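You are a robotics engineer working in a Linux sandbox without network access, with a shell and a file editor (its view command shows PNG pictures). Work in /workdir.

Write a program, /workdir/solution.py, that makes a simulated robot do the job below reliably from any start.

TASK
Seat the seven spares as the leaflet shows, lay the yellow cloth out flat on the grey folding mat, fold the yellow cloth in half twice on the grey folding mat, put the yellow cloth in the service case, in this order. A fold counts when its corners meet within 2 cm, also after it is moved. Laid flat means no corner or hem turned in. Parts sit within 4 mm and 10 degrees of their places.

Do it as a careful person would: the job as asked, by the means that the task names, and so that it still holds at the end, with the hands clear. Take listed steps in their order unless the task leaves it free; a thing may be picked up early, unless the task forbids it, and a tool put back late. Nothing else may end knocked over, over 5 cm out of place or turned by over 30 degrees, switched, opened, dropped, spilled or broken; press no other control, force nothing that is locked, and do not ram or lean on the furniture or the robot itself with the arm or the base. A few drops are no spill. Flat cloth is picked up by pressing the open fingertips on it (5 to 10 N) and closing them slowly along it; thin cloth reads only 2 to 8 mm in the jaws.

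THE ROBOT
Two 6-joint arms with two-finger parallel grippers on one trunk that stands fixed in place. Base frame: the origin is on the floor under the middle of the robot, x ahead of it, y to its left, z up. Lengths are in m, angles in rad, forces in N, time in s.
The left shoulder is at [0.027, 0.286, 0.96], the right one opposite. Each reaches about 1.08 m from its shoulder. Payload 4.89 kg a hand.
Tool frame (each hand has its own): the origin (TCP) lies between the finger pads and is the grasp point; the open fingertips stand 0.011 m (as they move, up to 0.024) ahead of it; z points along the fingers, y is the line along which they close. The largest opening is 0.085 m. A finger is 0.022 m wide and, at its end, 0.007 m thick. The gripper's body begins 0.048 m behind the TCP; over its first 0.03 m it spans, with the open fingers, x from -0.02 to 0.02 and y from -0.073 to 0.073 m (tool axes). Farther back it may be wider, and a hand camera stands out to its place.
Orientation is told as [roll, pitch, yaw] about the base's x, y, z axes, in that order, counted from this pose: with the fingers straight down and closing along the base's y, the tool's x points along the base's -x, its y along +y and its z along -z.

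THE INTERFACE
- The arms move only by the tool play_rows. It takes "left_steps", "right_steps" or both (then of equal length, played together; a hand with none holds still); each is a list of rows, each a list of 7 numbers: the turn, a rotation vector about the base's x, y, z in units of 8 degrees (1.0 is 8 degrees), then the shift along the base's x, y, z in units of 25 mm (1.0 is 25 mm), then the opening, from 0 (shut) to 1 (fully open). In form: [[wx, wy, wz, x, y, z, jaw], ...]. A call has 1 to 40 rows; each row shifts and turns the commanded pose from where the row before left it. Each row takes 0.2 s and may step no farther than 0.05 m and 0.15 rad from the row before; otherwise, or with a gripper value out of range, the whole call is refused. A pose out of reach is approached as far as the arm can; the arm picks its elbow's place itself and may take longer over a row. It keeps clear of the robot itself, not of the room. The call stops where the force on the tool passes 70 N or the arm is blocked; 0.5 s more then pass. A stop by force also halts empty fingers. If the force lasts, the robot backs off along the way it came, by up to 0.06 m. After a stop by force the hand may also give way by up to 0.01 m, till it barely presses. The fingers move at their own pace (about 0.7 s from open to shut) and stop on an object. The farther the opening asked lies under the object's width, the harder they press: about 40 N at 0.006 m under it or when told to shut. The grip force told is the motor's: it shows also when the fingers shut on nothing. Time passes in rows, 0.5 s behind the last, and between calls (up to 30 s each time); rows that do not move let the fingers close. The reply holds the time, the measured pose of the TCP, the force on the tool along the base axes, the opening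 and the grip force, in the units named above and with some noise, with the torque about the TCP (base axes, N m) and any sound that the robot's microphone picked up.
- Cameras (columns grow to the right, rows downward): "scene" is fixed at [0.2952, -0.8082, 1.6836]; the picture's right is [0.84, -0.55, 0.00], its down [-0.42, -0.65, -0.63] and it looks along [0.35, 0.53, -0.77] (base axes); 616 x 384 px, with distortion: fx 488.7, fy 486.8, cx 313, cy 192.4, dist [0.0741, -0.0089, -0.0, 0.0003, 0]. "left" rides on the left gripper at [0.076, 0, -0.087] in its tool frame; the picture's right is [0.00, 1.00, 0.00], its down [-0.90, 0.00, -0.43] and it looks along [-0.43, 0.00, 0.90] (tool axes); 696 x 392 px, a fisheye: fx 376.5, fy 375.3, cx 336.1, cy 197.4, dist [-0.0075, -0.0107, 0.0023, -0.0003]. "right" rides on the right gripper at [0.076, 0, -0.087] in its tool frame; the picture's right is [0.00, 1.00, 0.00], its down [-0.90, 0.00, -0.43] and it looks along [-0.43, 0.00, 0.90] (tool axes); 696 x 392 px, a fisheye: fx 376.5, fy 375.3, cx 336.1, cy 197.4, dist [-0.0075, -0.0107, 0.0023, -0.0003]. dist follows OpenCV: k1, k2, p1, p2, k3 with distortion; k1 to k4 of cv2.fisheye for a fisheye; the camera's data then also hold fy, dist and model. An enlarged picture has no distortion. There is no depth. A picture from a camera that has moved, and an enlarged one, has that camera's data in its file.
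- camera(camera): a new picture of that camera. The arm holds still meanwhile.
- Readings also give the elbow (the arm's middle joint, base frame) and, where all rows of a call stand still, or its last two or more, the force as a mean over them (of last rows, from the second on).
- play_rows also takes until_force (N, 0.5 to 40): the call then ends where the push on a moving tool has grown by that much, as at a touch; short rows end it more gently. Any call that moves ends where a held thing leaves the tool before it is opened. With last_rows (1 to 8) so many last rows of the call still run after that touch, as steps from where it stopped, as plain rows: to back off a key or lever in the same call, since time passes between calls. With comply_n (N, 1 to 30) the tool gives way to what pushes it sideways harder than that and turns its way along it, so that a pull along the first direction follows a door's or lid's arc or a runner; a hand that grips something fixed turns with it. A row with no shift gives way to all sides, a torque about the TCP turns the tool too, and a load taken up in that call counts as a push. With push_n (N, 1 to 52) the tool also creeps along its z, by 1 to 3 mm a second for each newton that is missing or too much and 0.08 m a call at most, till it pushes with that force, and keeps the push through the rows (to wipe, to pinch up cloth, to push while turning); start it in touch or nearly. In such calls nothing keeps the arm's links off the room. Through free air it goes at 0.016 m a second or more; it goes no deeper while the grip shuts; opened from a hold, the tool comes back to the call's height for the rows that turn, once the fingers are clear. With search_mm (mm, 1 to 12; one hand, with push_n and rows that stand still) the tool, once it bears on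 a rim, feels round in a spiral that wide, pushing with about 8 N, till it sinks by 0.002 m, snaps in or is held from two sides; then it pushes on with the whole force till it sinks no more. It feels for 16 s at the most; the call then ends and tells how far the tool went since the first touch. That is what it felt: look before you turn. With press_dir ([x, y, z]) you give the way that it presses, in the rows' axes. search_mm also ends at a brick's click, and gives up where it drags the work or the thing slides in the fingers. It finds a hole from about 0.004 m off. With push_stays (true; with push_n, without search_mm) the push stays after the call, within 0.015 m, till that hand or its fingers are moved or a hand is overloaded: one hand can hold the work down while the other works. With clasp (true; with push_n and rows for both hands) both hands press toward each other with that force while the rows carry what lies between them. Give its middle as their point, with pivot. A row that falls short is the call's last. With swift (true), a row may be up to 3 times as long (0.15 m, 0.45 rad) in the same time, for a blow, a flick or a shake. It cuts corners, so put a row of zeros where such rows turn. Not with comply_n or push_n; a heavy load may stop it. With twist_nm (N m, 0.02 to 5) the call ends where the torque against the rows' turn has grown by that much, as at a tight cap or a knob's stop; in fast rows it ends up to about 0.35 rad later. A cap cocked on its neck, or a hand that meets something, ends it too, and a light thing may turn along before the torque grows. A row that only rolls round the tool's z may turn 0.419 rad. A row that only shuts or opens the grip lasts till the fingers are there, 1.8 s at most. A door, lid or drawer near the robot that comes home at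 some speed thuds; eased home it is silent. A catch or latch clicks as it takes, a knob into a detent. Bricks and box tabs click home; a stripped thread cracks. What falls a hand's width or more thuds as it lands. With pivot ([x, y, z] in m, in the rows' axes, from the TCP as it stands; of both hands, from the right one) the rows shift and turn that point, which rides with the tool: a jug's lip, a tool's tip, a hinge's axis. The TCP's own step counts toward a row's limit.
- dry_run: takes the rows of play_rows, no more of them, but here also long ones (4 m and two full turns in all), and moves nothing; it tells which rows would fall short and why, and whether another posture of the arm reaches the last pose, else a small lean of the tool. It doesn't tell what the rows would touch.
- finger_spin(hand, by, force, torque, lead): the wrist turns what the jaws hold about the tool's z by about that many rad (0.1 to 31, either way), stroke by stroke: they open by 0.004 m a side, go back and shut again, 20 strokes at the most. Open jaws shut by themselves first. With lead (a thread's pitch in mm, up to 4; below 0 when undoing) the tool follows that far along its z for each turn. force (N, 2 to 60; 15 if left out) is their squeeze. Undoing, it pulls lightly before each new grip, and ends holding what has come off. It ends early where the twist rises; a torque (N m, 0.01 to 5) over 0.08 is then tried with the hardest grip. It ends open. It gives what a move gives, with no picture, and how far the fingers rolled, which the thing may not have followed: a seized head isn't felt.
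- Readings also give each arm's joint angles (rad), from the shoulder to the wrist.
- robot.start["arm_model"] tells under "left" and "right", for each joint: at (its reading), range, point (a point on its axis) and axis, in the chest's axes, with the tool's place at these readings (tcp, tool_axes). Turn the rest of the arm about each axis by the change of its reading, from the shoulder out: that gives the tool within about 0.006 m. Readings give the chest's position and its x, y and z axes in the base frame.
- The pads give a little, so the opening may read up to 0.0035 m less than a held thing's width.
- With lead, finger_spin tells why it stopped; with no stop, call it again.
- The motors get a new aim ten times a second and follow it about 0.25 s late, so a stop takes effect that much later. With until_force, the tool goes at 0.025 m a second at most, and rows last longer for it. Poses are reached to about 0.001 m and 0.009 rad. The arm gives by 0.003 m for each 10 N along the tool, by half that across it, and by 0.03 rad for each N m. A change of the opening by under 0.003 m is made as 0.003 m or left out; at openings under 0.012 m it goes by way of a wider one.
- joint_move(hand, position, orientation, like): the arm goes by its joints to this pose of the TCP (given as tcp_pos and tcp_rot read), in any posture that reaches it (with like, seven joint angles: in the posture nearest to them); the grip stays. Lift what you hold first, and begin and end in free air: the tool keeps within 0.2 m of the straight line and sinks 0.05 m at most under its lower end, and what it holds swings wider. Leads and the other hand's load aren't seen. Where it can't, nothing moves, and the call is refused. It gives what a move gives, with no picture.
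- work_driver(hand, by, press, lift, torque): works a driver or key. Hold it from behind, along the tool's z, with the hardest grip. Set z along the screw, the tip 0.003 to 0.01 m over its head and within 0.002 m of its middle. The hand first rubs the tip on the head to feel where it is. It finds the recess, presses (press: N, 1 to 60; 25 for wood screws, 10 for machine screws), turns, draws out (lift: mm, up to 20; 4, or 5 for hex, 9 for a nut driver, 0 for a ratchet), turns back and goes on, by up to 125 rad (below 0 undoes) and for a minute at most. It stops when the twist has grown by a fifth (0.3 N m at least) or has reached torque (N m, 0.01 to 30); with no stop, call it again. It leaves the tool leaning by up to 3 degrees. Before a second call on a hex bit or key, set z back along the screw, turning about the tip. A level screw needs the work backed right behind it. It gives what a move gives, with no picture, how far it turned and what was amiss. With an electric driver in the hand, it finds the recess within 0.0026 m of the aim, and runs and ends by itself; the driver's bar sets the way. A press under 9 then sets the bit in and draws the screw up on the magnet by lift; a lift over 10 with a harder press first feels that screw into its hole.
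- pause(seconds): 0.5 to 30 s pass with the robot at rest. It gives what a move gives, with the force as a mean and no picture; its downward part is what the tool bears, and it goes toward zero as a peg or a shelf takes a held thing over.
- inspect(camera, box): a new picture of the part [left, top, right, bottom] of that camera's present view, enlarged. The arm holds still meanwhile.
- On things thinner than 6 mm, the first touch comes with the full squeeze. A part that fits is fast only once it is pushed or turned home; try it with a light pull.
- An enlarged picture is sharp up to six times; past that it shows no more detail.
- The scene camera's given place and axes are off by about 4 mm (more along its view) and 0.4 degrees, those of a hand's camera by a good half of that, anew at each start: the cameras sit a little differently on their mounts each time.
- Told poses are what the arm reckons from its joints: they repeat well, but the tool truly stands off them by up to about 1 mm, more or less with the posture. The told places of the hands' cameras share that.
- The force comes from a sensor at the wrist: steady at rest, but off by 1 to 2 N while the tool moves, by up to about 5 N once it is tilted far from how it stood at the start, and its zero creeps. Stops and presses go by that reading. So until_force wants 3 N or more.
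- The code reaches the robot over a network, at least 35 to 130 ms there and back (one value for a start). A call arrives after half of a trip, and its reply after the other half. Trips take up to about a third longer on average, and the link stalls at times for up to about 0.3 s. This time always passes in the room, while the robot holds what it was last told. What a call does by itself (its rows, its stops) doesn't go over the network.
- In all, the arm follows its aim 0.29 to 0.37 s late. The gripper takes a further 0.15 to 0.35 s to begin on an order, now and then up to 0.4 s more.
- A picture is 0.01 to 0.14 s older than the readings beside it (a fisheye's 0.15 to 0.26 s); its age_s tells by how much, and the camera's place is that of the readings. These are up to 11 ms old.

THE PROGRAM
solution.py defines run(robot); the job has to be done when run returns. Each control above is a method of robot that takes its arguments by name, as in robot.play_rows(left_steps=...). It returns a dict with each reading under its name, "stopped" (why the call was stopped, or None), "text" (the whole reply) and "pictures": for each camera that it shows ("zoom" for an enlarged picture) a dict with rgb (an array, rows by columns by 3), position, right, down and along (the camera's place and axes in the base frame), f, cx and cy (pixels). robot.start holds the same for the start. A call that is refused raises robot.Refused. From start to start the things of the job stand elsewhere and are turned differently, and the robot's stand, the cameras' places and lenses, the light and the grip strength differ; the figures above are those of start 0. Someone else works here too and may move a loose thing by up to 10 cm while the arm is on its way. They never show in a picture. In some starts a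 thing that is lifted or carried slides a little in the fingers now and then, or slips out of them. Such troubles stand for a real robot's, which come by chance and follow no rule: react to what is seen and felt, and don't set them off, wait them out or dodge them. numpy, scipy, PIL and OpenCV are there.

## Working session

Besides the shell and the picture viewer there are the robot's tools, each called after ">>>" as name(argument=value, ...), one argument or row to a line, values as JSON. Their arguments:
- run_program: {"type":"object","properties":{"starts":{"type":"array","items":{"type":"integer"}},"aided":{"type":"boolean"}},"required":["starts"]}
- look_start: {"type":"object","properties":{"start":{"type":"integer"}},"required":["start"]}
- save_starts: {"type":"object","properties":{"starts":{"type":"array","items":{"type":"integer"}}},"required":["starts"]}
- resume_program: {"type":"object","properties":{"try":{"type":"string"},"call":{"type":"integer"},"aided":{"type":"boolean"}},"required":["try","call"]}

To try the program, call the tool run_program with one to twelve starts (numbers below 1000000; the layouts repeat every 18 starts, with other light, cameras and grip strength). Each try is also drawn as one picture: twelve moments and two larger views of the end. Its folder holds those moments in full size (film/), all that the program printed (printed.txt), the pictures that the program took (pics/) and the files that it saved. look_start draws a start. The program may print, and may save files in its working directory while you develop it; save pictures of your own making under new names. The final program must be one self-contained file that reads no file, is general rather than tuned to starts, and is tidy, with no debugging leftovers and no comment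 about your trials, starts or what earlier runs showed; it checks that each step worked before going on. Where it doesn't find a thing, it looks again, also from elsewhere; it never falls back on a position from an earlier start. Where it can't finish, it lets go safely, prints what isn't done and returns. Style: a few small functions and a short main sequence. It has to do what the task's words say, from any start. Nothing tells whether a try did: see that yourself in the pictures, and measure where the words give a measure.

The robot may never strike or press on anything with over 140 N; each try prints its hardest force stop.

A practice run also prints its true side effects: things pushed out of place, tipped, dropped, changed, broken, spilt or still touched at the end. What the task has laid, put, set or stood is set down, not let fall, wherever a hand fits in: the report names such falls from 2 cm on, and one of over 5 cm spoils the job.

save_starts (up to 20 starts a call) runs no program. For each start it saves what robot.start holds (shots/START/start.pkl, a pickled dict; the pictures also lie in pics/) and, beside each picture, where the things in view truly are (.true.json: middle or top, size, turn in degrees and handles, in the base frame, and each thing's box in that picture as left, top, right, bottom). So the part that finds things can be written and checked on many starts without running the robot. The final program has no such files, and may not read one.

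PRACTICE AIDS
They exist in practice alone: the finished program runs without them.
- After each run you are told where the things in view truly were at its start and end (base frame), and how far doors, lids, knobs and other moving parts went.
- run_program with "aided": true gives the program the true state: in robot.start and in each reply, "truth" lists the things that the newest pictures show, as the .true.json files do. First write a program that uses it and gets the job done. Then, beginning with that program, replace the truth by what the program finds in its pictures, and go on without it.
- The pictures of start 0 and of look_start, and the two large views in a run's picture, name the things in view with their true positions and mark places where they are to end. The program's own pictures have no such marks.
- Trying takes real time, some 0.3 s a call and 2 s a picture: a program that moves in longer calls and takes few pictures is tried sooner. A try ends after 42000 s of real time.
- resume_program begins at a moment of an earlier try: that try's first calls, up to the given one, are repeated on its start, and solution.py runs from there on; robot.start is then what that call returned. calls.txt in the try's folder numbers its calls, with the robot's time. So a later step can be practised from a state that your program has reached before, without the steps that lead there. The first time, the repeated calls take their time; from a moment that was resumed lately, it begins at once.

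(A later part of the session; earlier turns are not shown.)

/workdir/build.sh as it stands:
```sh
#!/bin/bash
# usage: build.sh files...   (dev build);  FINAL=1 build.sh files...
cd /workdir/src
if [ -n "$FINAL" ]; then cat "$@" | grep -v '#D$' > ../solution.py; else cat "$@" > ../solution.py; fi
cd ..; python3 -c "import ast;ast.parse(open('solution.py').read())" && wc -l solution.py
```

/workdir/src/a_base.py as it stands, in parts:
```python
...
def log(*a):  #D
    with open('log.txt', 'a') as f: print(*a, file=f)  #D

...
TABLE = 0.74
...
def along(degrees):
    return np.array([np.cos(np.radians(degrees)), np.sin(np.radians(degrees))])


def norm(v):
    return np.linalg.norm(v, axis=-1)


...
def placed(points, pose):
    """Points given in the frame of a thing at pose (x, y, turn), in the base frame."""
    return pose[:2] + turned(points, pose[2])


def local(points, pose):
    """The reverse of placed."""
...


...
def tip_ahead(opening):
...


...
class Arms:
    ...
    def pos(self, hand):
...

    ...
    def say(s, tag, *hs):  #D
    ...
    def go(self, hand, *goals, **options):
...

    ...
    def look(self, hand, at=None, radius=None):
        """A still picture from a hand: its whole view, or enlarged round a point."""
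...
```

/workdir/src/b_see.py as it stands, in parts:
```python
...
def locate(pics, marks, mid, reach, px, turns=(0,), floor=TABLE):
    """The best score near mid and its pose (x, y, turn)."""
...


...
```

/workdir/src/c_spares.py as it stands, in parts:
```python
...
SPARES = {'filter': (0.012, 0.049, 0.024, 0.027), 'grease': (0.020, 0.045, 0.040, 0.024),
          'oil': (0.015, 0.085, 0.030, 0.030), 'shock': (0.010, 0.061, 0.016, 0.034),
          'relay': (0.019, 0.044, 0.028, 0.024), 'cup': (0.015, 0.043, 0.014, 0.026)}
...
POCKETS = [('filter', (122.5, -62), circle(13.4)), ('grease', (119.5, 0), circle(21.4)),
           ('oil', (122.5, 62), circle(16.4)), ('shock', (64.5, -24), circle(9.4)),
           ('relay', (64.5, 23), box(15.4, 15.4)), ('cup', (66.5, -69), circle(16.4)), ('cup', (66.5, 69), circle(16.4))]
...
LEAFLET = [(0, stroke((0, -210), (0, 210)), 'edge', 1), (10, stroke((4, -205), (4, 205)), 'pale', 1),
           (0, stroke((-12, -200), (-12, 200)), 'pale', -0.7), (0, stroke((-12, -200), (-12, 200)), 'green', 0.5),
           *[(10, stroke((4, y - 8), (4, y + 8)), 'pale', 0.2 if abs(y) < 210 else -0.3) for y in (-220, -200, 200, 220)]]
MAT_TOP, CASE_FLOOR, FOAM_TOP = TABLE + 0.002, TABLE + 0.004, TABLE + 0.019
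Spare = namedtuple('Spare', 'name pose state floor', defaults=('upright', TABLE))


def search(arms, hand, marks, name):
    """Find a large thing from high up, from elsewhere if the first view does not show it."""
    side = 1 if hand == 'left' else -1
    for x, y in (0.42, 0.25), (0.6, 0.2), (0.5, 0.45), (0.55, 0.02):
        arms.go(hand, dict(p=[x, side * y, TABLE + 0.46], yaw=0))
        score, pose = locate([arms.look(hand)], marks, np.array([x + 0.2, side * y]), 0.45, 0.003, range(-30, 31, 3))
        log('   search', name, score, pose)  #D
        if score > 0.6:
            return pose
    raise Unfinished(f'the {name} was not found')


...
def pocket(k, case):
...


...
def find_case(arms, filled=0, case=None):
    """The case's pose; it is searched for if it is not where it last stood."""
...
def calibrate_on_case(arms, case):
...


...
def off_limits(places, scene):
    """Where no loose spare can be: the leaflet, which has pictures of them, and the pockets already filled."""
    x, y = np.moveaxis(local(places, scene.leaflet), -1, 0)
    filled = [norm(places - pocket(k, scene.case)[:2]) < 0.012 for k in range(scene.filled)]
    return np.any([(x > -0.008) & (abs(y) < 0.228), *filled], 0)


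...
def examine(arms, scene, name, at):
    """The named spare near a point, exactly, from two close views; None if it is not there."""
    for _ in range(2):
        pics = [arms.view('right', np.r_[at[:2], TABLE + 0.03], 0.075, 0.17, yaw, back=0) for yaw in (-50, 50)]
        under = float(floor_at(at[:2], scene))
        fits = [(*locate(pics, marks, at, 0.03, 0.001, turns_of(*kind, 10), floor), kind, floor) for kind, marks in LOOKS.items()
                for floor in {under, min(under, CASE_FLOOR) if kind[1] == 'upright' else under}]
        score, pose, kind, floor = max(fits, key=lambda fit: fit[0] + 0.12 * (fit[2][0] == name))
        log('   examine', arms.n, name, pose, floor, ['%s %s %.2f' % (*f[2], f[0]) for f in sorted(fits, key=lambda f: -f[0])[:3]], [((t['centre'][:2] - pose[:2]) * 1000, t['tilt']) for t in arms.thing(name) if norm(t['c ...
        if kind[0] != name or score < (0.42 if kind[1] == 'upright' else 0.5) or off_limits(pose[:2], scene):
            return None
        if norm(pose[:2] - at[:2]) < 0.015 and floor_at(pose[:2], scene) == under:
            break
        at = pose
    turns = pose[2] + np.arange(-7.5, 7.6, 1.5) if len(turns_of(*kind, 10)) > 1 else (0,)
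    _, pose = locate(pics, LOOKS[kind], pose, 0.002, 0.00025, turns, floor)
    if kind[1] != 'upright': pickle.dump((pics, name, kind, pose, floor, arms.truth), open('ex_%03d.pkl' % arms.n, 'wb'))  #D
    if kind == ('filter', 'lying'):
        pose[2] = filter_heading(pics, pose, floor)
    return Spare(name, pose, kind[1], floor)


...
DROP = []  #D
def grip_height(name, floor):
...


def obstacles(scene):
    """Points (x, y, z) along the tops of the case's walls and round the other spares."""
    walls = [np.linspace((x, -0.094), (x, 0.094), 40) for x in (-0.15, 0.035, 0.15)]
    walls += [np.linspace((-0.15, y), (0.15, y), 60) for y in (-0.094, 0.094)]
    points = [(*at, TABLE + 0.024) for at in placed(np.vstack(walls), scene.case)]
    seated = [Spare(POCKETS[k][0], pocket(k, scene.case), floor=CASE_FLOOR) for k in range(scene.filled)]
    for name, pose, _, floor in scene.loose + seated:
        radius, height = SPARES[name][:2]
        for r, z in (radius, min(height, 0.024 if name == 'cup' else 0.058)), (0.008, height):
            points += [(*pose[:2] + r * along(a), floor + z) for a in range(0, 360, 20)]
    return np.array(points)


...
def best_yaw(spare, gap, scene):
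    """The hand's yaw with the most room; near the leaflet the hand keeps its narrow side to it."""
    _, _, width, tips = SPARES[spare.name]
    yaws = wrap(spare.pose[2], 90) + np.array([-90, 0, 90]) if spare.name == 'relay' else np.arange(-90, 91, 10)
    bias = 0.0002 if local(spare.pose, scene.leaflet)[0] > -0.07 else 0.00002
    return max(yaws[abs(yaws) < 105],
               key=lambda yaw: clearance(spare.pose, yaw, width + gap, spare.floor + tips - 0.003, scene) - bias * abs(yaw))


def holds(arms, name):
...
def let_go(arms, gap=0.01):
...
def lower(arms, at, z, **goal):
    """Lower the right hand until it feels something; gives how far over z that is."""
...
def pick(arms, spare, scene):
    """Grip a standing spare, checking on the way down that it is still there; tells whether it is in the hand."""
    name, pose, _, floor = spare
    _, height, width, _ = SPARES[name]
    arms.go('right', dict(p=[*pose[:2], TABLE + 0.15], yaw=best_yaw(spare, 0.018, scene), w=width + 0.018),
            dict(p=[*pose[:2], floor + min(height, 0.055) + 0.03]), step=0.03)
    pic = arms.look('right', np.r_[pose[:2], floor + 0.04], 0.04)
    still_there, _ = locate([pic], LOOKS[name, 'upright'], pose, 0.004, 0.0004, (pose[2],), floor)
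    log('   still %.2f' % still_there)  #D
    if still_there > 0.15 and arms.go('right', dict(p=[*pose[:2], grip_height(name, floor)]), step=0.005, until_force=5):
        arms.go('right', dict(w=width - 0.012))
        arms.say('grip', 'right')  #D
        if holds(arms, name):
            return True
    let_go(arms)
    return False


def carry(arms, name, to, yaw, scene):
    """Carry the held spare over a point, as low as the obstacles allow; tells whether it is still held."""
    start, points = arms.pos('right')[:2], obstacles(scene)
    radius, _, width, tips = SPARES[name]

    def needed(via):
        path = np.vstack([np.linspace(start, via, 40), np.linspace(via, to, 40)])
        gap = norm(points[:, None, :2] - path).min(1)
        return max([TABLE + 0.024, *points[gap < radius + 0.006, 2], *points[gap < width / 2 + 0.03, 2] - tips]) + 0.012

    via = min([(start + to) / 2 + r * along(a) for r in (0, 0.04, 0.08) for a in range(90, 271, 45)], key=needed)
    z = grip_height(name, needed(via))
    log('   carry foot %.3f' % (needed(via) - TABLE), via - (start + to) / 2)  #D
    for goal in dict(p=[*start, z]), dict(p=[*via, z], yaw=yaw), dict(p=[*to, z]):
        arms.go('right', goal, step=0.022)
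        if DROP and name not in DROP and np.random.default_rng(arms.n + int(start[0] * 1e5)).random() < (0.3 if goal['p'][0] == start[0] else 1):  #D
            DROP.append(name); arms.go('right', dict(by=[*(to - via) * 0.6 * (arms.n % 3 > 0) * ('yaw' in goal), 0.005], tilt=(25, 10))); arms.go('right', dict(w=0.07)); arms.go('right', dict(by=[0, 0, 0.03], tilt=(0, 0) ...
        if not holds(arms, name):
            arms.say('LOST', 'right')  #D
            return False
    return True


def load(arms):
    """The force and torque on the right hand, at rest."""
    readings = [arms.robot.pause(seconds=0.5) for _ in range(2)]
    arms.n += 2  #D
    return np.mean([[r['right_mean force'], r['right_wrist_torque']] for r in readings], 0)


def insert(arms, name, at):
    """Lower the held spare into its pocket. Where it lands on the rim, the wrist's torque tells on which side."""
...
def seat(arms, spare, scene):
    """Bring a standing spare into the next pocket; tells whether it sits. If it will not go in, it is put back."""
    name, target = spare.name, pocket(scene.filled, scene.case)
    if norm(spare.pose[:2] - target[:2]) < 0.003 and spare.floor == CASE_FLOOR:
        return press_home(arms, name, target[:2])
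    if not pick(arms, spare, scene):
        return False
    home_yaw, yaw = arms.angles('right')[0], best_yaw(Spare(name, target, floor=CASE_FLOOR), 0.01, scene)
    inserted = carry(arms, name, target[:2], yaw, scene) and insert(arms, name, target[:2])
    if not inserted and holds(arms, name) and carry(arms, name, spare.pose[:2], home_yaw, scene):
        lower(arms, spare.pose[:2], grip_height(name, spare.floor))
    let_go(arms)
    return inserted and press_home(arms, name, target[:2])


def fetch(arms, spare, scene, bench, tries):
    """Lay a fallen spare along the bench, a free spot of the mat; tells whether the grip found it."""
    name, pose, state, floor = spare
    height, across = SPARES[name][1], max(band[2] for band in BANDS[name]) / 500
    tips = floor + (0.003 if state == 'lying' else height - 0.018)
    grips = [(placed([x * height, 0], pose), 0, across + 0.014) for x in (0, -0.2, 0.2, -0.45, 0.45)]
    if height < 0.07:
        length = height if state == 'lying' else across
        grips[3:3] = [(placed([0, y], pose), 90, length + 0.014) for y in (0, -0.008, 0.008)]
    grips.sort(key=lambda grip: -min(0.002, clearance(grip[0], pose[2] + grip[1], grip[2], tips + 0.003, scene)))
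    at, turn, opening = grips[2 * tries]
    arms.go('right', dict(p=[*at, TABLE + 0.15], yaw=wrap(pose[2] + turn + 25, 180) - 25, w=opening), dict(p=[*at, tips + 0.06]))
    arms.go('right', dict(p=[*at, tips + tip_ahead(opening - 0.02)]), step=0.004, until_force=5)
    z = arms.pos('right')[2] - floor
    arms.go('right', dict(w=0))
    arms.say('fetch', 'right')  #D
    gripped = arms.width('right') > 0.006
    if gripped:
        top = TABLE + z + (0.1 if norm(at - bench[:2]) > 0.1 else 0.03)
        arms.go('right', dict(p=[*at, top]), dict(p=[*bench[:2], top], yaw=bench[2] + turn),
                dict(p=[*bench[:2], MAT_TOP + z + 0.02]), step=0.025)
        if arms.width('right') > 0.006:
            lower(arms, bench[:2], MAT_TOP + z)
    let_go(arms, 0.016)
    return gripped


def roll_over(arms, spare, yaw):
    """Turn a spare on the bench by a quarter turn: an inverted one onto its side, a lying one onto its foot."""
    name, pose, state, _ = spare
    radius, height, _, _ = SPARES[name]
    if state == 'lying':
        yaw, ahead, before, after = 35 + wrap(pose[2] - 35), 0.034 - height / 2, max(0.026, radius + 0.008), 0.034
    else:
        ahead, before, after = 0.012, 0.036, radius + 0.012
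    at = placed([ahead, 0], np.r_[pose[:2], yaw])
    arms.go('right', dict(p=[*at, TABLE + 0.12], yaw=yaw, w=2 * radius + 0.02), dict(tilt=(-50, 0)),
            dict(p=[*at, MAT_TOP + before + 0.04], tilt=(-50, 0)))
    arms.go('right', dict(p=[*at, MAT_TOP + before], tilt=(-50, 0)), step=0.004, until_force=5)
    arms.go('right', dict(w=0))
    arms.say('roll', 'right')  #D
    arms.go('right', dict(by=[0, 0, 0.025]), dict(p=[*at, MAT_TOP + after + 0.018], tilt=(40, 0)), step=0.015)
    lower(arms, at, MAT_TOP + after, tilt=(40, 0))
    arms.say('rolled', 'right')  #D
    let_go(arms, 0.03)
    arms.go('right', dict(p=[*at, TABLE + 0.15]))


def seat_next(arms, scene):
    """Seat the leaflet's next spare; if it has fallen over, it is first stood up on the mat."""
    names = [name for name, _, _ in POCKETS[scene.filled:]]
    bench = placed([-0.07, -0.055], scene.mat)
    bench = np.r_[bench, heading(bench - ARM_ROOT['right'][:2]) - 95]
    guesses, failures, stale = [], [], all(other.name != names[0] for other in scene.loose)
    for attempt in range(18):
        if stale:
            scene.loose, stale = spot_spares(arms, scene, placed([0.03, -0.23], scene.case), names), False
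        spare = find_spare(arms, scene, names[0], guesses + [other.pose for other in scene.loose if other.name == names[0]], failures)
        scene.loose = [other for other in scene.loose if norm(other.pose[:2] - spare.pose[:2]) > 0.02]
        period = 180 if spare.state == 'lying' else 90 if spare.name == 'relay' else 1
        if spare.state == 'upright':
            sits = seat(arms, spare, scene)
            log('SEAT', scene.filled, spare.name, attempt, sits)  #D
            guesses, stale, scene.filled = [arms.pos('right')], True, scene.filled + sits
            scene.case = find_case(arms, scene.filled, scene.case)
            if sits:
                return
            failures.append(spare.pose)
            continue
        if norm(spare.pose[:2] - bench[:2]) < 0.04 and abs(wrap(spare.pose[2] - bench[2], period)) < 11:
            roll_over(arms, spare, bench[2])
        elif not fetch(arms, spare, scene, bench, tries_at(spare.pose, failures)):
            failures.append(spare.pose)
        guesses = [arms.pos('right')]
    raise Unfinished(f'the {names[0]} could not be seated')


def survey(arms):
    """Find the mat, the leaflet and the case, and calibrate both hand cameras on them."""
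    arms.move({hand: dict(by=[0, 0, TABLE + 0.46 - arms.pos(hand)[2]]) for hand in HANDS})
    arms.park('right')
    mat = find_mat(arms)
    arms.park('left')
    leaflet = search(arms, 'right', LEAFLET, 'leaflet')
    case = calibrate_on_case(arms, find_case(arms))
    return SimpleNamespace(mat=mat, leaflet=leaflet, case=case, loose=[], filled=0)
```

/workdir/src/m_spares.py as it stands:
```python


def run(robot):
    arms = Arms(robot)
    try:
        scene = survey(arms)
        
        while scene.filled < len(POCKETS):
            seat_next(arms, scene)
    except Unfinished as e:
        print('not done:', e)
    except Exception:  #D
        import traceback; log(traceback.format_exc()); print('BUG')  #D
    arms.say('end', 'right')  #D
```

```bash
cd /workdir; grep -h "search leaflet" runs/024_*/log.txt; python3 - <<'E'
t = open('src/c_spares.py').read()
t = t.replace("'name pose state floor', defaults=('upright', TABLE))", "'name pose state floor sure', defaults=('upright', TABLE, True))")
t = t.replace('''def search(arms, hand, marks, name):
    """Find a large thing from high up, from elsewhere if the first view does not show it."""''', '''def search(arms, hand, marks, name, near=None):
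    """Find a large thing from high up, from elsewhere if the first view does not show it."""''')
t = t.replace("        score, pose = locate([arms.look(hand)], marks, np.array([x + 0.2, side * y]), 0.45, 0.003, range(-30, 31, 3))\n",
"        mid, reach = (np.array([x + 0.2, side * y]), 0.45) if near is None else (near, 0.2)\n        score, pose = locate([arms.look(hand)], marks, mid, reach, 0.003, range(-30, 31, 3))\n")
t = t.replace("(x > -0.008) & (abs(y) < 0.228)", "(x > -0.008) & (abs(y) < 0.228 + np.clip(x, 0, 0.06))")
t = t.replace("score < (0.42 if kind[1] == 'upright' else 0.5)", "score < 0.4")
t = t.replace("return Spare(name, pose, kind[1], floor)", "return Spare(name, pose, kind[1], floor, score > 0.55 or floor == TABLE)")
t = t.replace("for name, pose, _, floor in scene.loose + seated:", "for name, pose, _, floor, _ in scene.loose + seated:")
t = t.replace("name, pose, _, floor = spare", "name, pose, _, floor, _ = spare").replace("name, pose, state, floor = spare", "name, pose, state, floor, _ = spare").replace("name, pose, state, _ = spare", "name, pose, state, _, _ = spare")
t = t.replace("failures.append(spare.pose)", "failures += [spare.pose] * (1 if spare.sure else 2)")
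t = t.replace('''    seated = [Spare(POCKETS[k][0], pocket(k, scene.case), floor=CASE_FLOOR) for k in range(scene.filled)]
''', '''    points += [(*placed([0.36 * z, y], scene.leaflet), TABLE + z) for z in (0.03, 0.08, 0.14) for y in np.linspace(-0.22, 0.22, 45)]
    seated = [Spare(POCKETS[k][0], pocket(k, scene.case), floor=CASE_FLOOR) for k in range(scene.filled)]
''').replace("along the tops of the case's walls and round the other spares", "on the case's walls, the leaflet and the other spares")
t = t.replace('''    """The hand's yaw with the most room; near the leaflet the hand keeps its narrow side to it."""''', '''    """The hand's yaw with the most room round a standing spare."""''')
t = t.replace("    bias = 0.0002 if local(spare.pose, scene.leaflet)[0] > -0.07 else 0.00002\n", "").replace("- bias * abs(yaw))", "- 2e-5 * abs(yaw))")
a = t.index('def carry('); b = t.index('def load(')
t = t[:a] + '''def carry(arms, to, yaw, scene, radius, below):
    """Carry a spare that ends below under the hand over a point, as low as may be; tells whether it is still held."""
    start, points, width = arms.pos('right')[:2], obstacles(scene), arms.width('right')

    def needed(via):
        path = np.vstack([np.linspace(start, via, 40), np.linspace(via, to, 40)])
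        gap = norm(points[:, None, :2] - path).min(1)
        return max([TABLE + 0.024 + below, *points[gap < radius + 0.006, 2] + below,
                    *points[gap < width / 2 + 0.03, 2] + tip_ahead(width)]) + 0.012

    via = min([(start + to) / 2 + r * along(a) for r in (0, 0.04, 0.08) for a in range(90, 271, 45)], key=needed)
    z = needed(via)
    log('   carry foot %.3f' % (z - below - TABLE), via - (start + to) / 2)  #D
    for goal in dict(p=[*start, z]), dict(p=[*via, z], yaw=yaw), dict(p=[*to, z]):
        if not arms.go('right', goal, step=0.022) and arms.reading['stopped'] or arms.width('right') < arms.jaw['right'] + 0.004:
            arms.say('LOST', 'right')  #D
            return False
        if DROP and scene.filled not in DROP and np.random.default_rng(arms.n + int(start[0] * 1e5)).random() < (0.3 if goal['p'][0] == start[0] else 1):  #D
            DROP.append(scene.filled); arms.go('right', dict(by=[*(to - via) * 0.6 * (arms.n % 3 > 0) * ('yaw' in goal), 0.005], tilt=(25, 10))); arms.go('right', dict(w=0.07)); arms.go('right', dict(by=[0, 0, 0.03], tilt=(0, 0))); return False  #D
    return True


''' + t[b:]
t = t.replace('''    inserted = carry(arms, name, target[:2], yaw, scene) and insert(arms, name, target[:2])
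    if not inserted and holds(arms, name) and carry(arms, name, spare.pose[:2], home_yaw, scene):
''', '''    size = SPARES[name][0], grip_height(name, 0)
    inserted = carry(arms, target[:2], yaw, scene, *size) and insert(arms, name, target[:2])
    if not inserted and holds(arms, name) and carry(arms, spare.pose[:2], home_yaw, scene, *size):
''')
a = t.index("    if gripped:\n        top ="); b = t.index("    let_go(arms, 0.016)")
t = t[:a] + '''    if gripped and carry(arms, bench[:2], bench[2] + turn, scene, height / 2 + norm(at - pose[:2]), z):
        arms.go('right', dict(p=[*bench[:2], MAT_TOP + z + 0.02]), step=0.02)
        lower(arms, bench[:2], MAT_TOP + z)
''' + t[b:]
t = t.replace('''    leaflet = search(arms, 'right', LEAFLET, 'leaflet')
    case = calibrate_on_case(arms, find_case(arms))
''', '''    case = calibrate_on_case(arms, find_case(arms))
    leaflet = search(arms, 'right', LEAFLET, 'leaflet', placed([0.36, 0.03], case))
''')
open('src/c_spares.py', 'w').write(t)
E
./build.sh a_base.py b_see.py c_spares.py m_spares.py; cat dev/lib2.py
```

```text
   search leaflet 0.9028901724979795 [ 1.016 -0.175 -9.   ]
   search leaflet 0.7943583356923071 [0.557 0.2   0.   ]
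   search leaflet 0.8921383989268336 [ 0.71  -0.163  0.   ]
   search leaflet 0.9647278950132173 [ 0.989 -0.169  6.   ]
   search leaflet 0.941590194044442 [ 1.007 -0.28  -3.   ]
805 solution.py
import numpy as np, cv2, pickle, time
from scipy.spatial.transform import Rotation as Rot

HANDS = ('left', 'right')
DOWN = np.diag([-1., 1., -1.])
BASE = {'left': np.array([0.06, 0.42, 0.96]), 'right': np.array([0.06, -0.42, 0.96])}
OPEN = 0.085
T0 = time.time()
def log(*a):
    with open('log.txt', 'a') as f: print(*a, file=f)
np.set_printoptions(precision=4, suppress=True, linewidth=200)

def axes(yaw, pitch=0., roll=0.):
    return Rot.from_euler('xyz', [roll, -pitch, yaw], degrees=True).as_matrix() @ DOWN
def wrap(a, m=360.): return (a + m / 2) % m - m / 2
def heading(v): return float(np.degrees(np.arctan2(v[1], v[0])))
def unit(v): return np.asarray(v, float) / (np.linalg.norm(v) + 1e-12)
def along(deg): return np.array([np.cos(np.radians(deg)), np.sin(np.radians(deg))])
def tip_ahead(w): return float(np.interp(w, [0, 0.02, 0.04, 0.06, 0.085], [0.0245, 0.024, 0.022, 0.0185, 0.011]))

def extension(h, p, R):
    z = R[:, 2]; W = np.asarray(p) - 0.2421 * z - BASE[h]
    a = np.arctan2(W[1], W[0]) + (1 if h == 'left' else -1) * np.arcsin(0.134 / np.hypot(*W[:2]))
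    e = np.array([np.cos(a), np.sin(a), 0.])
    z5 = unit(np.cross(z, [-e[1], e[0], 0.]))
    V = W - 0.1 * z5 * np.sign(z5 @ e)
    return np.hypot(V @ e, V[2])

def lean(h, p, yaw, pitch=0., level=False):
    """pitch, roll to reach"""
    out = heading(np.asarray(p)[:2] - BASE[h][:2]) - yaw
    c, s = along(out)
    if level: c, s = np.sign(c), 0.
    for d in np.arange(0, 50, 1.):
        if extension(h, p, axes(yaw, pitch + c * d, s * d)) < 0.795: break
    return pitch + c * d, s * d

class Bot:
    def __init__(s, robot):
        s.robot = robot; s.r = robot.start
        if 'left_tcp_pos' not in s.r: s.r = robot.pause(seconds=0.5)
        s.jaw = {h: min(OPEN, s.width(h)) if s.width(h) > 0.008 else 0. for h in HANDS}
        s.n = 0; s.truth = s.r.get('truth'); s.lens = {h: s.cam(h) for h in HANDS}
    def pos(s, h): return np.array(s.r[h + '_tcp_pos'])
    def ang(s, h):
        r, p, y = np.degrees(s.r[h + '_tcp_rot']); return np.array([y, -p, r])
    def force(s, h): return np.array(s.r[h + '_ft_force'])
    def width(s, h): return s.r[h + '_width']
    def rows(s, legs, step):
        hands = [h for h in HANDS if any(h in l for l in legs)]
        cur = {h: np.r_[s.pos(h), s.ang(h), s.jaw[h]] for h in hands}
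        rows = {h: [] for h in hands}
        for leg in legs:
            new = {}
            for h in hands:
                g = leg.get(h, {}); n = cur[h].copy()
                if 'p' in g: n[:3] = g['p']
                if 'by' in g: n[:3] += g['by']
                if 'yaw' in g: n[3] = g['yaw']
                if 'pitch' in g: n[4:6] = g['pitch'], g.get('roll', 0.)
                elif 'p' in g: n[4:6] = lean(h, n[:3], n[3])
                if 'w' in g: n[6] = g['w']
                new[h] = n
            k = leg.get('n') or max(1, int(np.ceil(max(max(np.linalg.norm(new[h][:3] - cur[h][:3]) / leg.get('step', step), np.linalg.norm(new[h][3:6] - cur[h][3:6]) / 7.5) for h in hands))))
            for h in hands:
                q = np.linspace(cur[h], new[h], k + 1)
                for a, b in zip(q, q[1:]):
                    turn = Rot.from_matrix(axes(*b[3:6]) @ axes(*a[3:6]).T).as_rotvec(degrees=True)
                    w = b[6] if leg.get('slow') else new[h][6]
                    rows[h].append([*map(float, turn / 8), *map(float, (b[:3] - a[:3]) / 0.025), float(np.clip(w / OPEN, 0, 1))])
            cur = new
        return rows, cur
    def move(s, *legs, step=0.045, **kw):
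        rows, end = s.rows(legs, step)
        for h in end: s.jaw[h] = end[h][6]
        for i in range(0, len(next(iter(rows.values()))), 40):
            s.r = s.robot.play_rows(**{h + '_steps': v[i:i + 40] for h, v in rows.items()}, **kw); s.n += 1
            s.truth = s.r.get('truth')
            if s.r['stopped']:
                if 'as much as was asked' not in s.r['stopped']: log('  STOPPED', s.r['stopped'])
                return s.r['stopped']
        for h in end:
            if np.linalg.norm(end[h][:3] - s.pos(h)) > 0.008 and 'push_n' not in kw: log('  SHORT', h, end[h], s.pos(h), s.ang(h), [l for l in s.r['text'].split('\n') if not l.startswith(('left_', 'right_', 'chest', 'clock'))])
    def go(s, h, step=0.045, opts={}, **g): return s.move({h: g}, step=step, **opts)
    def cam(s, c):
        r = s.robot.camera(camera=c); s.n += 1; s.truth = r.get('truth'); return r['pictures'][c]
    def zoom(s, c, box):
        r = s.robot.inspect(camera=c, box=[int(b) for b in box]); s.n += 1; s.truth = r.get('truth'); return r['pictures']['zoom']
    def say(s, tag, *hs):
        for h in hs: log('%3d %4.0fs(%4.0f) %-8s %-5s p=%s a=%s w=%.4f F=%s g=%.0f' % (s.n, s.r['clock'], time.time() - T0, tag, h, s.pos(h), s.ang(h).round(), s.width(h), s.force(h), s.r[h + '_finger_force']))
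    def thing(s, name):
        return [t for t in s.truth if t['name'] == name][0]

def project(pic, P):
    P = np.asarray(P, float)
    q = (P - pic['position']) @ np.array([pic['right'], pic['down'], pic['along']]).T
    x, y, z = q[..., 0], q[..., 1], q[..., 2]
    k = pic.get('dist')
    if pic.get('model') == 'fisheye':
        r = np.hypot(x, y) + 1e-12; t = np.arctan2(r, z)
        s = t * (1 + k[0] * t**2 + k[1] * t**4 + k[2] * t**6 + k[3] * t**8) / r
    else:
        s = 1 / np.maximum(z, 1e-6)
        if k is not None:
            r2 = (x * x + y * y) * s * s; s = s * (1 + k[0] * r2 + k[1] * r2 * r2)
    return np.stack([pic['cx'] + pic['f'] * x * s, pic['cy'] + pic.get('fy', pic['f']) * y * s], -1)

class Top:
    def __init__(s, pic, mid, half=0.3, z=0.743, px=0.001):
        s.px = px; s.o = np.array(mid[:2]) - half; n = int(2 * half / px); s.z = z
        X, Y = np.meshgrid(s.o[0] + np.arange(n) * px, s.o[1] + np.arange(n) * px, indexing='ij')
        uv = project(pic, np.dstack([X, Y, np.full_like(X, z)])).astype(np.float32)
        s.rgb = cv2.remap(pic['rgb'], uv[..., 0], uv[..., 1], cv2.INTER_LINEAR)
    def xy(s, cr): return s.o + np.asarray(cr, float)[..., ::-1] * s.px
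    def cr(s, xy): return ((np.asarray(xy)[..., :2] - s.o) / s.px)[..., ::-1]

def yellow(rgb):
    f = cv2.GaussianBlur(rgb.astype(np.float32), (0, 0), 0.8); r, g, b = f[..., 0], f[..., 1], f[..., 2]
    return ((np.minimum(r, g) - b > 0.22 * (r + 10)) & (r > 0.92 * g) & (g > 0.68 * r) & (r > 25)).astype(np.uint8)

def outline(top):
    m = cv2.morphologyEx(yellow(top.rgb), cv2.MORPH_CLOSE, np.ones((3, 3), np.uint8))
    cs, _ = cv2.findContours(m, cv2.RETR_EXTERNAL, cv2.CHAIN_APPROX_NONE)
    P = top.xy(max(cs, key=cv2.contourArea)[:, 0])
    from scipy.ndimage import gaussian_filter1d
    P = gaussian_filter1d(P, 1.0, axis=0, mode='wrap')
    d = np.r_[0, np.cumsum(np.linalg.norm(np.diff(np.vstack([P, P[:1]]), axis=0), axis=1))]
    t = np.arange(0, d[-1], 0.001)
    P = np.stack([np.interp(t, d, np.r_[P[:, k], P[0, k]]) for k in (0, 1)], 1)
    area = 0.5 * np.sum(P[:, 0] * np.roll(P[:, 1], -1) - P[:, 1] * np.roll(P[:, 0], -1))
    return (P if area > 0 else P[::-1]), abs(area)

def line(Q):
    m = Q.mean(0); d = np.linalg.svd(Q - m, full_matrices=False)[2][0]
    d = d * np.sign(d @ (Q[-1] - Q[0]))
    return m, d, np.abs((Q - m) @ [-d[1], d[0]]).max()

def tips(P, k=12):
    a = P - np.roll(P, k, 0); b = np.roll(P, -k, 0) - P; n = len(P)
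    turn = np.degrees(np.arctan2(a[:, 0] * b[:, 1] - a[:, 1] * b[:, 0], (a * b).sum(1)))
    out = []
    for i in range(n):
        if turn[i] > 35 and turn[i] >= turn[np.arange(i - k, i + k + 1) % n].max():
            if out and i - out[-1]['i'] < k: continue
            m1, u, e1 = line(P[(i - np.arange(4, 24)) % n]); m2, v, e2 = line(P[(i + np.arange(4, 24)) % n])
            st = np.linalg.lstsq(np.array([u, -v]).T, m2 - m1, rcond=None)[0]
            apex = m1 + st[0] * u; blunt = np.linalg.norm(apex - P[i])
            out.append(dict(i=i, p=apex if blunt < 0.004 else P[i], angle=np.degrees(np.arccos(np.clip(u @ v, -1, 1))), inward=unit(u + v), u=u, v=v, blunt=blunt, rough=max(e1, e2)))
    return out

def look_pose(h, at, height=0.40):
    p = np.array([at[0] - 0.04, at[1], 0.74 + height])
    while extension(h, p, axes(0, (at[0] - 0.04 - p[0]) * 95)) > 0.79:
        p[:2] -= 0.01 * unit(p[:2] - BASE[h][:2])
    return dict(p=p, yaw=0., pitch=(at[0] - 0.04 - p[0]) * 95, w=OPEN)

def unproject(pic, uv, z):
    uv = np.asarray(uv, float)
    d = ((uv - [pic['cx'], pic['cy']]) / pic['f']) @ np.array([pic['right'], pic['down']]) + pic['along']
    return pic['position'] + d * ((z - pic['position'][2]) / d[..., 2:])

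def survey(b, h, at, tag='', other=None):
    b.move({h: look_pose(h, at), **(other or {})})
    pic = b.zoom(h, [116, 0, 556, 392])
    top = Top(pic, at, 0.36, px=0.001)
    P, area = outline(top)
    uv = project({**pic, **b.lens[h], **{k: pic[k] for k in ('position', 'right', 'down', 'along')}}, np.c_[P, np.full(len(P), 0.743)])
    lo, hi = uv.min(0) - 14, uv.max(0) + 14; mid = (lo + hi) / 2; r = min(195, (hi - lo).max() / 2)
    mid = np.clip(mid, r, np.array([696, 392]) - r)
    pic = b.zoom(h, [*(mid - r), *(mid + r)])
    top = Top(pic, (P.min(0) + P.max(0)) / 2, 0.22, px=0.0005)
    P, area = outline(top)
    tr = b.thing('yellow cloth')
    pickle.dump((pic, tr, at), open('sv_%03d_%s.pkl' % (b.n, tag), 'wb'))
    im = top.rgb[..., ::-1].copy()
    T = tips(P)
    for t in T: cv2.circle(im, tuple(top.cr(t['p']).astype(int)), 12, (255, 0, 0), 2); cv2.putText(im, '%d' % t['angle'], tuple(top.cr(t['p'] - 0.025 * t['inward']).astype(int) - [15, 0]), 0, 1.1, (255, 255, 255), 3)
    for j, c in enumerate(tr['own_corners']): cv2.putText(im, str(j), tuple(top.cr(c).astype(int) + [-8, 8]), 0, 1.3, (0, 0, 255), 4)
    cv2.imwrite('sv_%03d_%s.jpg' % (b.n, tag), im)
    log('   survey', b.n, tag, 'area %.4f' % area, tr['lies_open'], tr['own_corners'])
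    return P, area, T, tr

def grip_pose(h, p, yaw, w, z, pitch=0.):
    pitch, _ = lean(h, [p[0], p[1], z + 0.05], yaw, pitch, level=True)
    R = axes(yaw, pitch)
    return dict(p=np.r_[p[:2], z + 0.011 * abs(R[2, 0])] - R[:, 2] * tip_ahead(w), yaw=yaw, pitch=pitch, w=w)

def pinch(b, spots, w=0.03, z=0.743, high=0.06, give=None, push=7):
    """spots: hand -> (xy, yaw[, pitch])"""
    goal = {h: grip_pose(h, s[0], s[1], w, z, *s[2:]) for h, s in spots.items()}
    up = lambda dz: {h: {**g, 'p': g['p'] + [0, 0, dz]} for h, g in goal.items()}
    b.move(up(high), {**up(0.003), 'step': 0.02})
    if np.any([np.linalg.norm(b.pos(h) - goal[h]['p']) > 0.008 for h in goal]):
        b.move({h: dict(by=[0, 0, 0.05]) for h in goal}); return False
    legs = [{**{h: {} for h in goal}, 'n': 4}]
    if give: legs.append({**{h: dict(by=[*give[h], 0], w=0.014) for h in goal}, 'n': 4, 'slow': True})
    b.move(*legs, {h: dict(w=0.) for h in goal}, push_n=push); b.say('shut', *goal)
    b.move({h: dict(by=[0, 0, 0.03]) for h in goal}, step=0.015); b.say('lift', *goal)
    return all(b.width(h) > 0.0006 for h in goal)
```

```bash
cd /workdir; cat dev/flat2.py dev/pin.py; cat dev/e9.py | head -70
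```

```text
L = 0.275
def cross(a, b): return a[0] * b[1] - a[1] * b[0]
def cornerness(t): return max(0, t['angle'] - 98) / 10 + max(0, 75 - t['angle']) / 40 + t['blunt'] / 0.004 + t['rough'] / 0.003

def drop(b):
    hs = [h for h in HANDS if b.jaw[h] < 0.01]
    if hs: b.move({h: dict(w=0.04) for h in hs}, {h: dict(by=[0, 0, 0.06]) for h in hs})

def lay_one(b, mat, length):
    x = mat[0] - 0.04; y = mat[1] - 0.15; top = 0.766 + length
    here = b.pos('left')
    b.move({'left': dict(p=[(here[0] + x) / 2, (here[1] + y) / 2 + 0.03, top - 0.05])}, {'left': dict(p=[x, y - 0.02, top + 0.03], yaw=0)}, {'left': {}, 'n': 2},
           {'left': dict(p=[x, y + 0.09, top - 0.04])}, {'left': dict(p=[x, y + length, 0.81])}, {'left': dict(p=[x, y + length + 0.06, 0.775])}, step=0.035)
    b.say('laid', 'left')

def lay_two(b, mat, side, centre):
    span = b.pos('left')[:2] - b.pos('right')[:2]; d = np.linalg.norm(span); turn = wrap(90 - heading(span))
    yaw = {h: b.ang(h)[0] + turn for h in HANDS}
    cx, cy = centre; edge = mat[0] - 0.218
    def both(x, d, z, **k):
        y = max(cy, mat[1] - 0.135 + d / 2)
        return {**{h: dict(p=[x, y + s * d / 2, z], yaw=yaw[h]) for h, s in zip(HANDS, (1, -1))}, **k}
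    mid = (b.pos('left') + b.pos('right'))[:2] / 2
    legs = []
    x0 = edge + 0.05 if side > 0 else mat[0] + 0.05; Z = 1.08
    N = max(3, int(abs(turn) / 20))
    for i in range(1, N + 1):
        f = i / N; m = mid + f * (np.array([x0, cy]) - mid); u = along(heading(span) + f * turn) * (d - 0.005) / 2
        legs.append({h: dict(p=[*(m + s * u), 0.80 + (Z - 0.8) * min(1, f * 1.5)], yaw=yaw[h] - (1 - f) * turn) for h, s in zip(HANDS, (1, -1))})
    b.move(*legs, step=0.04); b.say('up', *HANDS)
    st = b.move(both(x0, 0.36, Z), step=0.005, until_force=3); b.say('taut', *HANDS)
    d = b.pos('left')[1] - b.pos('right')[1]
    log('   span', round(d, 3), bool(st), b.thing('yellow cloth')['own_corners'])
    d -= 0.008
    if side > 0:
        b.move(both(edge - 0.04, d, Z), both(edge - 0.04, d, 0.82), step=0.04); b.say('front', *HANDS)
        b.move(both(edge + 0.04, d, 0.80), both(cx + L / 2 - 0.05, d, 0.785), both(cx + L / 2 - 0.017, d, 0.769), step=0.03)
    else:
        xl = mat[0] + 0.21; xe = cx - L / 2 + 0.017
        b.move(both(xl, d, 1.06), {'left': {}, 'right': {}, 'n': 2}, both(xl - 0.10, d, 0.985), both(xe + 0.05, d, 0.79), both(xe, d, 0.769), step=0.03)
    b.say('laid', *HANDS)
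    spread(b, {'left': np.array([0, 1.]), 'right': np.array([0, -1.])})

def spread(b, out, w=0.032):
    b.move({**{h: {} for h in out}, 'n': 3}, {**{h: dict(by=[*(o * (w / 2 + 0.002)), 0], w=w) for h, o in out.items()}, 'n': 4, 'slow': True}, {**{h: {} for h in out}, 'n': 1}, push_n=3); b.say('spread', *out)
    b.move({h: dict(by=[0, 0, 0.06]) for h in out}, step=0.02)

def pairs(P, T, last):
    cen = P.mean(0); out = []; n = len(P)
    for s in T:
        for t in T:
            span = s['p'] - t['p']; d = np.linalg.norm(span)
            if not 0.18 < d < 0.30 or abs(wrap(heading(span) - 75)) > 90: continue
            i, j = (s['i'], t['i']) if (t['i'] - s['i']) % n < n / 2 else (t['i'], s['i'])
            Q = P[(i + np.arange((j - i) % n + 1)) % n]
            bow = np.abs((Q - t['p']) @ [-span[1], span[0]] / d).max()
            again = sum(min(np.linalg.norm(q['p'] - p) for p in last) < 0.05 for q in (s, t))
            cost = cornerness(s) + cornerness(t) + max(0, abs(d - L) - 0.005) / 0.015 + bow / 0.015 + again + abs(wrap(heading(span) - 90)) / 60
            out.append((cost, len(out), s, t, 1 if cross(span, cen - t['p']) > 0 else -1))
    return sorted(out)

def is_flat(P, area, tr):
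    C = np.array(tr['own_corners'])
    e = np.linalg.norm(C - np.roll(C, 1, 0), axis=1); dg = np.linalg.norm(C - np.roll(C, 2, 0), axis=1)[:2]
    log('   sides', e, dg, 'z', C[:, 2])
    return tr['lies_open'] > 0.95 and dg.min() > 0.372

def flatten(b, mat):
    park = {'right': dict(p=[mat[0] - 0.12, mat[1] - 0.33, 1.0], yaw=0)}
    centre = (mat[0] - 0.02, mat[1])
    at = b.thing('yellow cloth')['centre']; last = [np.zeros(2)]; best = 0
    for k in range(7):
        P, area, T, tr = survey(b, 'left', at, 'look', park)
        at = mat
        if is_flat(P, area, tr): return True
        pr = pairs(P, T, last)
        if pr and area > 0.5 * L * L and (area > best - 0.003 or area > 0.7 * L * L):
            best = area
            c, _, s, t, side = pr[0]
            if area < 0.75 * L * L: side = 1
            span = unit(s['p'] - t['p']); yaw = heading(span) - 90
            log('   pair %.1f' % c, s['p'], t['p'], side, yaw)
            if pinch(b, {h: (q['p'] + 0.022 * q['inward'], yaw) for h, q in zip(HANDS, (s, t))}, give={'left': -0.012 * span, 'right': 0.012 * span}):
                lay_two(b, mat, side, centre); last = [b.pos(h)[:2] for h in HANDS]
            drop(b)
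            continue
        best = 0
        if k == 0:
            ok = pinch(b, {'left': (P.mean(0) * 0.4 + 0.6 * P[P[:, 1].argmin()], 0)}, w=0.05, z=0.745)
        else:
            t = min(T, key=lambda t: cornerness(t) - (np.linalg.norm(t['p'] - last[0]) / 0.02 if len(last) == 1 else 0))
            ok = pinch(b, {'left': (t['p'] + 0.02 * t['inward'], wrap(heading(t['inward']), 180))})
        if not ok: drop(b); continue
        lay_one(b, mat, 0.30 if k == 0 else 0.37); G = b.pos('left')[:2]; last = [G]
        if k > 0:
            P, area, T, tr = survey(b, 'right', (mat[0] - 0.04, mat[1] + 0.05), 'kite')
            R = np.linalg.norm(P - G, axis=1); D = P[R.argmax()]; axis = unit(D - G)
            r = np.array([np.linalg.norm(t['p'] - G) for t in T]); log('   r', r)
            if R.max() > 0.30:
                S = [t for t, q in zip(T, r) if 0.21 < q < 0.28 and cornerness(t) < 1.5]
                if S:
                    t = min(S, key=cornerness); H = t['p'] + 0.02 * t['inward']
                else:
                    Q = P[(R > 0.25) & (R < 0.29)]; off = (Q - G) @ [-axis[1], axis[0]]; H = Q[np.abs(off).argmax()]
                    H = H + 0.012 * unit(G + axis * ((H - G) @ axis) - H)
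                span = G - H
                if pinch(b, {'right': (H, heading(span) - 90)}):
                    b.go('left', by=[0, 0, 0.02], yaw=heading(span) - 90)
                    lay_two(b, mat, 1, centre); last = [b.pos(h)[:2] for h in HANDS]
        drop(b)
    P, area, T, tr = survey(b, 'left', mat, 'look', park)
    return is_flat(P, area, tr)
def side_view(b, p, tag, r=0.2):
    sc = b.lens.get('scene') or b.lens.setdefault('scene', b.cam('scene'))
    uv = project(sc, p); s = r / np.linalg.norm(p - sc['position']) * sc['f']
    box = np.clip([uv[0] - s * 1.6, uv[1] - s, uv[0] + s * 1.6, uv[1] + s], 0, [616, 384, 616, 384])
    cv2.imwrite('sv_%03d_%s.jpg' % (b.n, tag), b.zoom('scene', box)['rgb'][..., ::-1])
    log('   ', tag, b.thing('yellow cloth')['own_corners'])

def square(C):
    C = np.array(C)[:, :2]; m = C.mean(0)
    return {k: C[np.argmax((C - m) @ v)] for k, v in dict(nl=(-1, 1), nr=(-1, -1), fl=(1, 1), fr=(1, -1)).items()}

def edge_pinch(b, h, at, out, w=0.04, gap=0.004, give=1., tilt=0., push=7, n=5, z=0.744, yaw=None):
    out = unit(out); yaw = wrap(heading(out) - 90, 180) if yaw is None else yaw
    s = np.sign(along(yaw + 90) @ out)
    mid = np.asarray(at) + out * (gap - w / 2)
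    g = grip_pose(h, mid, yaw, w, z); g['roll'] = -s * tilt
    b.move({h: {**g, 'p': g['p'] + [0, 0, 0.05]}}, {h: {**g, 'p': g['p'] + [0, 0, 0.003]}, 'step': 0.02})
    b.move({h: {}, 'n': 5}, push_n=push); log('   torque', b.r[h + '_wrist_torque'], b.pos(h), b.force(h))
    legs = [{h: dict(by=[*(-out * give * (w - 0.014) / 2), 0], w=0.014), 'n': n, 'slow': True}] if n else []
    b.move(*legs, {h: dict(w=0.)}, push_n=push); b.say('shut', h)
    b.move({h: dict(by=[0, 0, 0.03])}, step=0.015); b.say('lift', h)
    return out

def unpinch(b, h, out, w=0.04):
    b.move({h: dict(by=[0, 0, -0.026])}, step=0.015)
    b.move({h: {}, 'n': 2}, {h: dict(by=[*(out * w / 2), 0], w=w), 'n': 4, 'slow': True}, {h: {}}, push_n=3)
    b.go(h, by=[0, 0, 0.05])
def glance(b, h, at, r):
    b.r = b.robot.pause(seconds=0.5)
    R = axes(*b.ang(h)); c = b.pos(h) + R @ [0.076, 0, -0.087]
    lens = {**b.lens[h], 'position': c, 'right': R @ [0, 1, 0], 'down': R @ [-0.9, 0, -0.43], 'along': R @ [-0.43, 0, 0.9]}
    uv = project(lens, [np.asarray(at) + [*(r * along(a)), 0] for a in range(0, 360, 30)])
    lo, hi = np.clip(uv.min(0), 0, [696, 392]), np.clip(uv.max(0), 0, [696, 392])
    return b.zoom(h, [*lo, *hi])

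def run(robot):
    b = Bot(robot); D = {}
    def keep(tag, h, pic): D[tag] = dict(pic=pic, p=b.pos(h), a=b.ang(h), truth=b.truth)
    b.move({h: dict(by=[0, 0, 1.2 - b.pos(h)[2]]) for h in HANDS})
    b.move({'right': dict(p=[0.42, -0.25, 1.2], yaw=0), 'left': dict(p=[0.42, 0.25, 1.2], yaw=0)})
    for h in HANDS: keep('over_' + h, h, b.cam(h))
    mat = np.array(b.thing('grey folding mat')['top']); c = mat + [-0.018, -0.293, 0]
    b.go('left', p=[0.42, 0.45, 1.15])
    def aim(h, at, height, yaw, pitch=0., back=0.03):
        p = np.r_[at[:2] - along(yaw) * (back + height * np.tan(np.radians(pitch))), 0.74 + height]
        for _ in range(30):
            if extension(h, p, axes(yaw, *lean(h, p, yaw, pitch))) < 0.8 and np.hypot(*(np.array(lean(h, p, yaw, pitch)) - [pitch, 0])) < 8: break
            p[:2] -= 0.01 * unit(p[:2] - BASE[h][:2])
        pi, ro = lean(h, p, yaw, pitch)
        b.go(h, p=p, yaw=yaw, pitch=pi, roll=ro)
    foam = c + [0.09, 0, 0.02]; sp = c + [0.03, -0.25, 0]
    for tag, at, hh, yaw, pitch, r in [('foam0', foam, 0.2, 0, 0, 0.11), ('foam1', foam, 0.2, 90, 5, 0.11), ('sp1', sp, 0.36, 60, 10, 0.24), ('sp0', sp, 0.38, 0, 0, 0.24), ('sp2', sp, 0.36, -60, 10, 0.24), ('foam2', foam, 0.2, -90, 5, 0.11), ('case', foam, 0.3, 0, 20, 0.11)]:
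        aim('right', at, hh, yaw, pitch); keep(tag, 'right', glance(b, 'right', at, r))
    parts = [t for t in D['sp0']['truth'] if 'size' in t and 'centre' in t and t['size'][0] < 0.05]
    for i, t in enumerate(parts):
        at = np.array(t['centre'])
        aim('right', at, 0.15, 0, 0, -0.02); keep('part%d' % i, 'right', glance(b, 'right', at, 0.05)); D['part%d' % i]['part'] = t
    if mat[0] < 0.65:
        for i, t in enumerate(parts):
            at = np.array(t['centre'])
            aim('right', at, 0.13, 0, 38, 0.06); keep('side%d' % i, 'right', glance(b, 'right', at, 0.06)); D['side%d' % i]['part'] = t
    b.move({'right': dict(by=[0, 0, 0.15])}, {'right': dict(p=[0.42, -0.45, 1.15], yaw=0)})
    for tag, hh, yaw, pitch in [('l0', 0.40, 0, 0), ('l1', 0.38, -85, 0), ('l2', 0.3, 0, 20), ('l3', 0.38, 60, 0)]:
        aim('left', mat, hh, yaw, pitch, 0.04); keep(tag, 'left', glance(b, 'left', mat, 0.25))
    pickle.dump(D, open('views.pkl', 'wb'))
```

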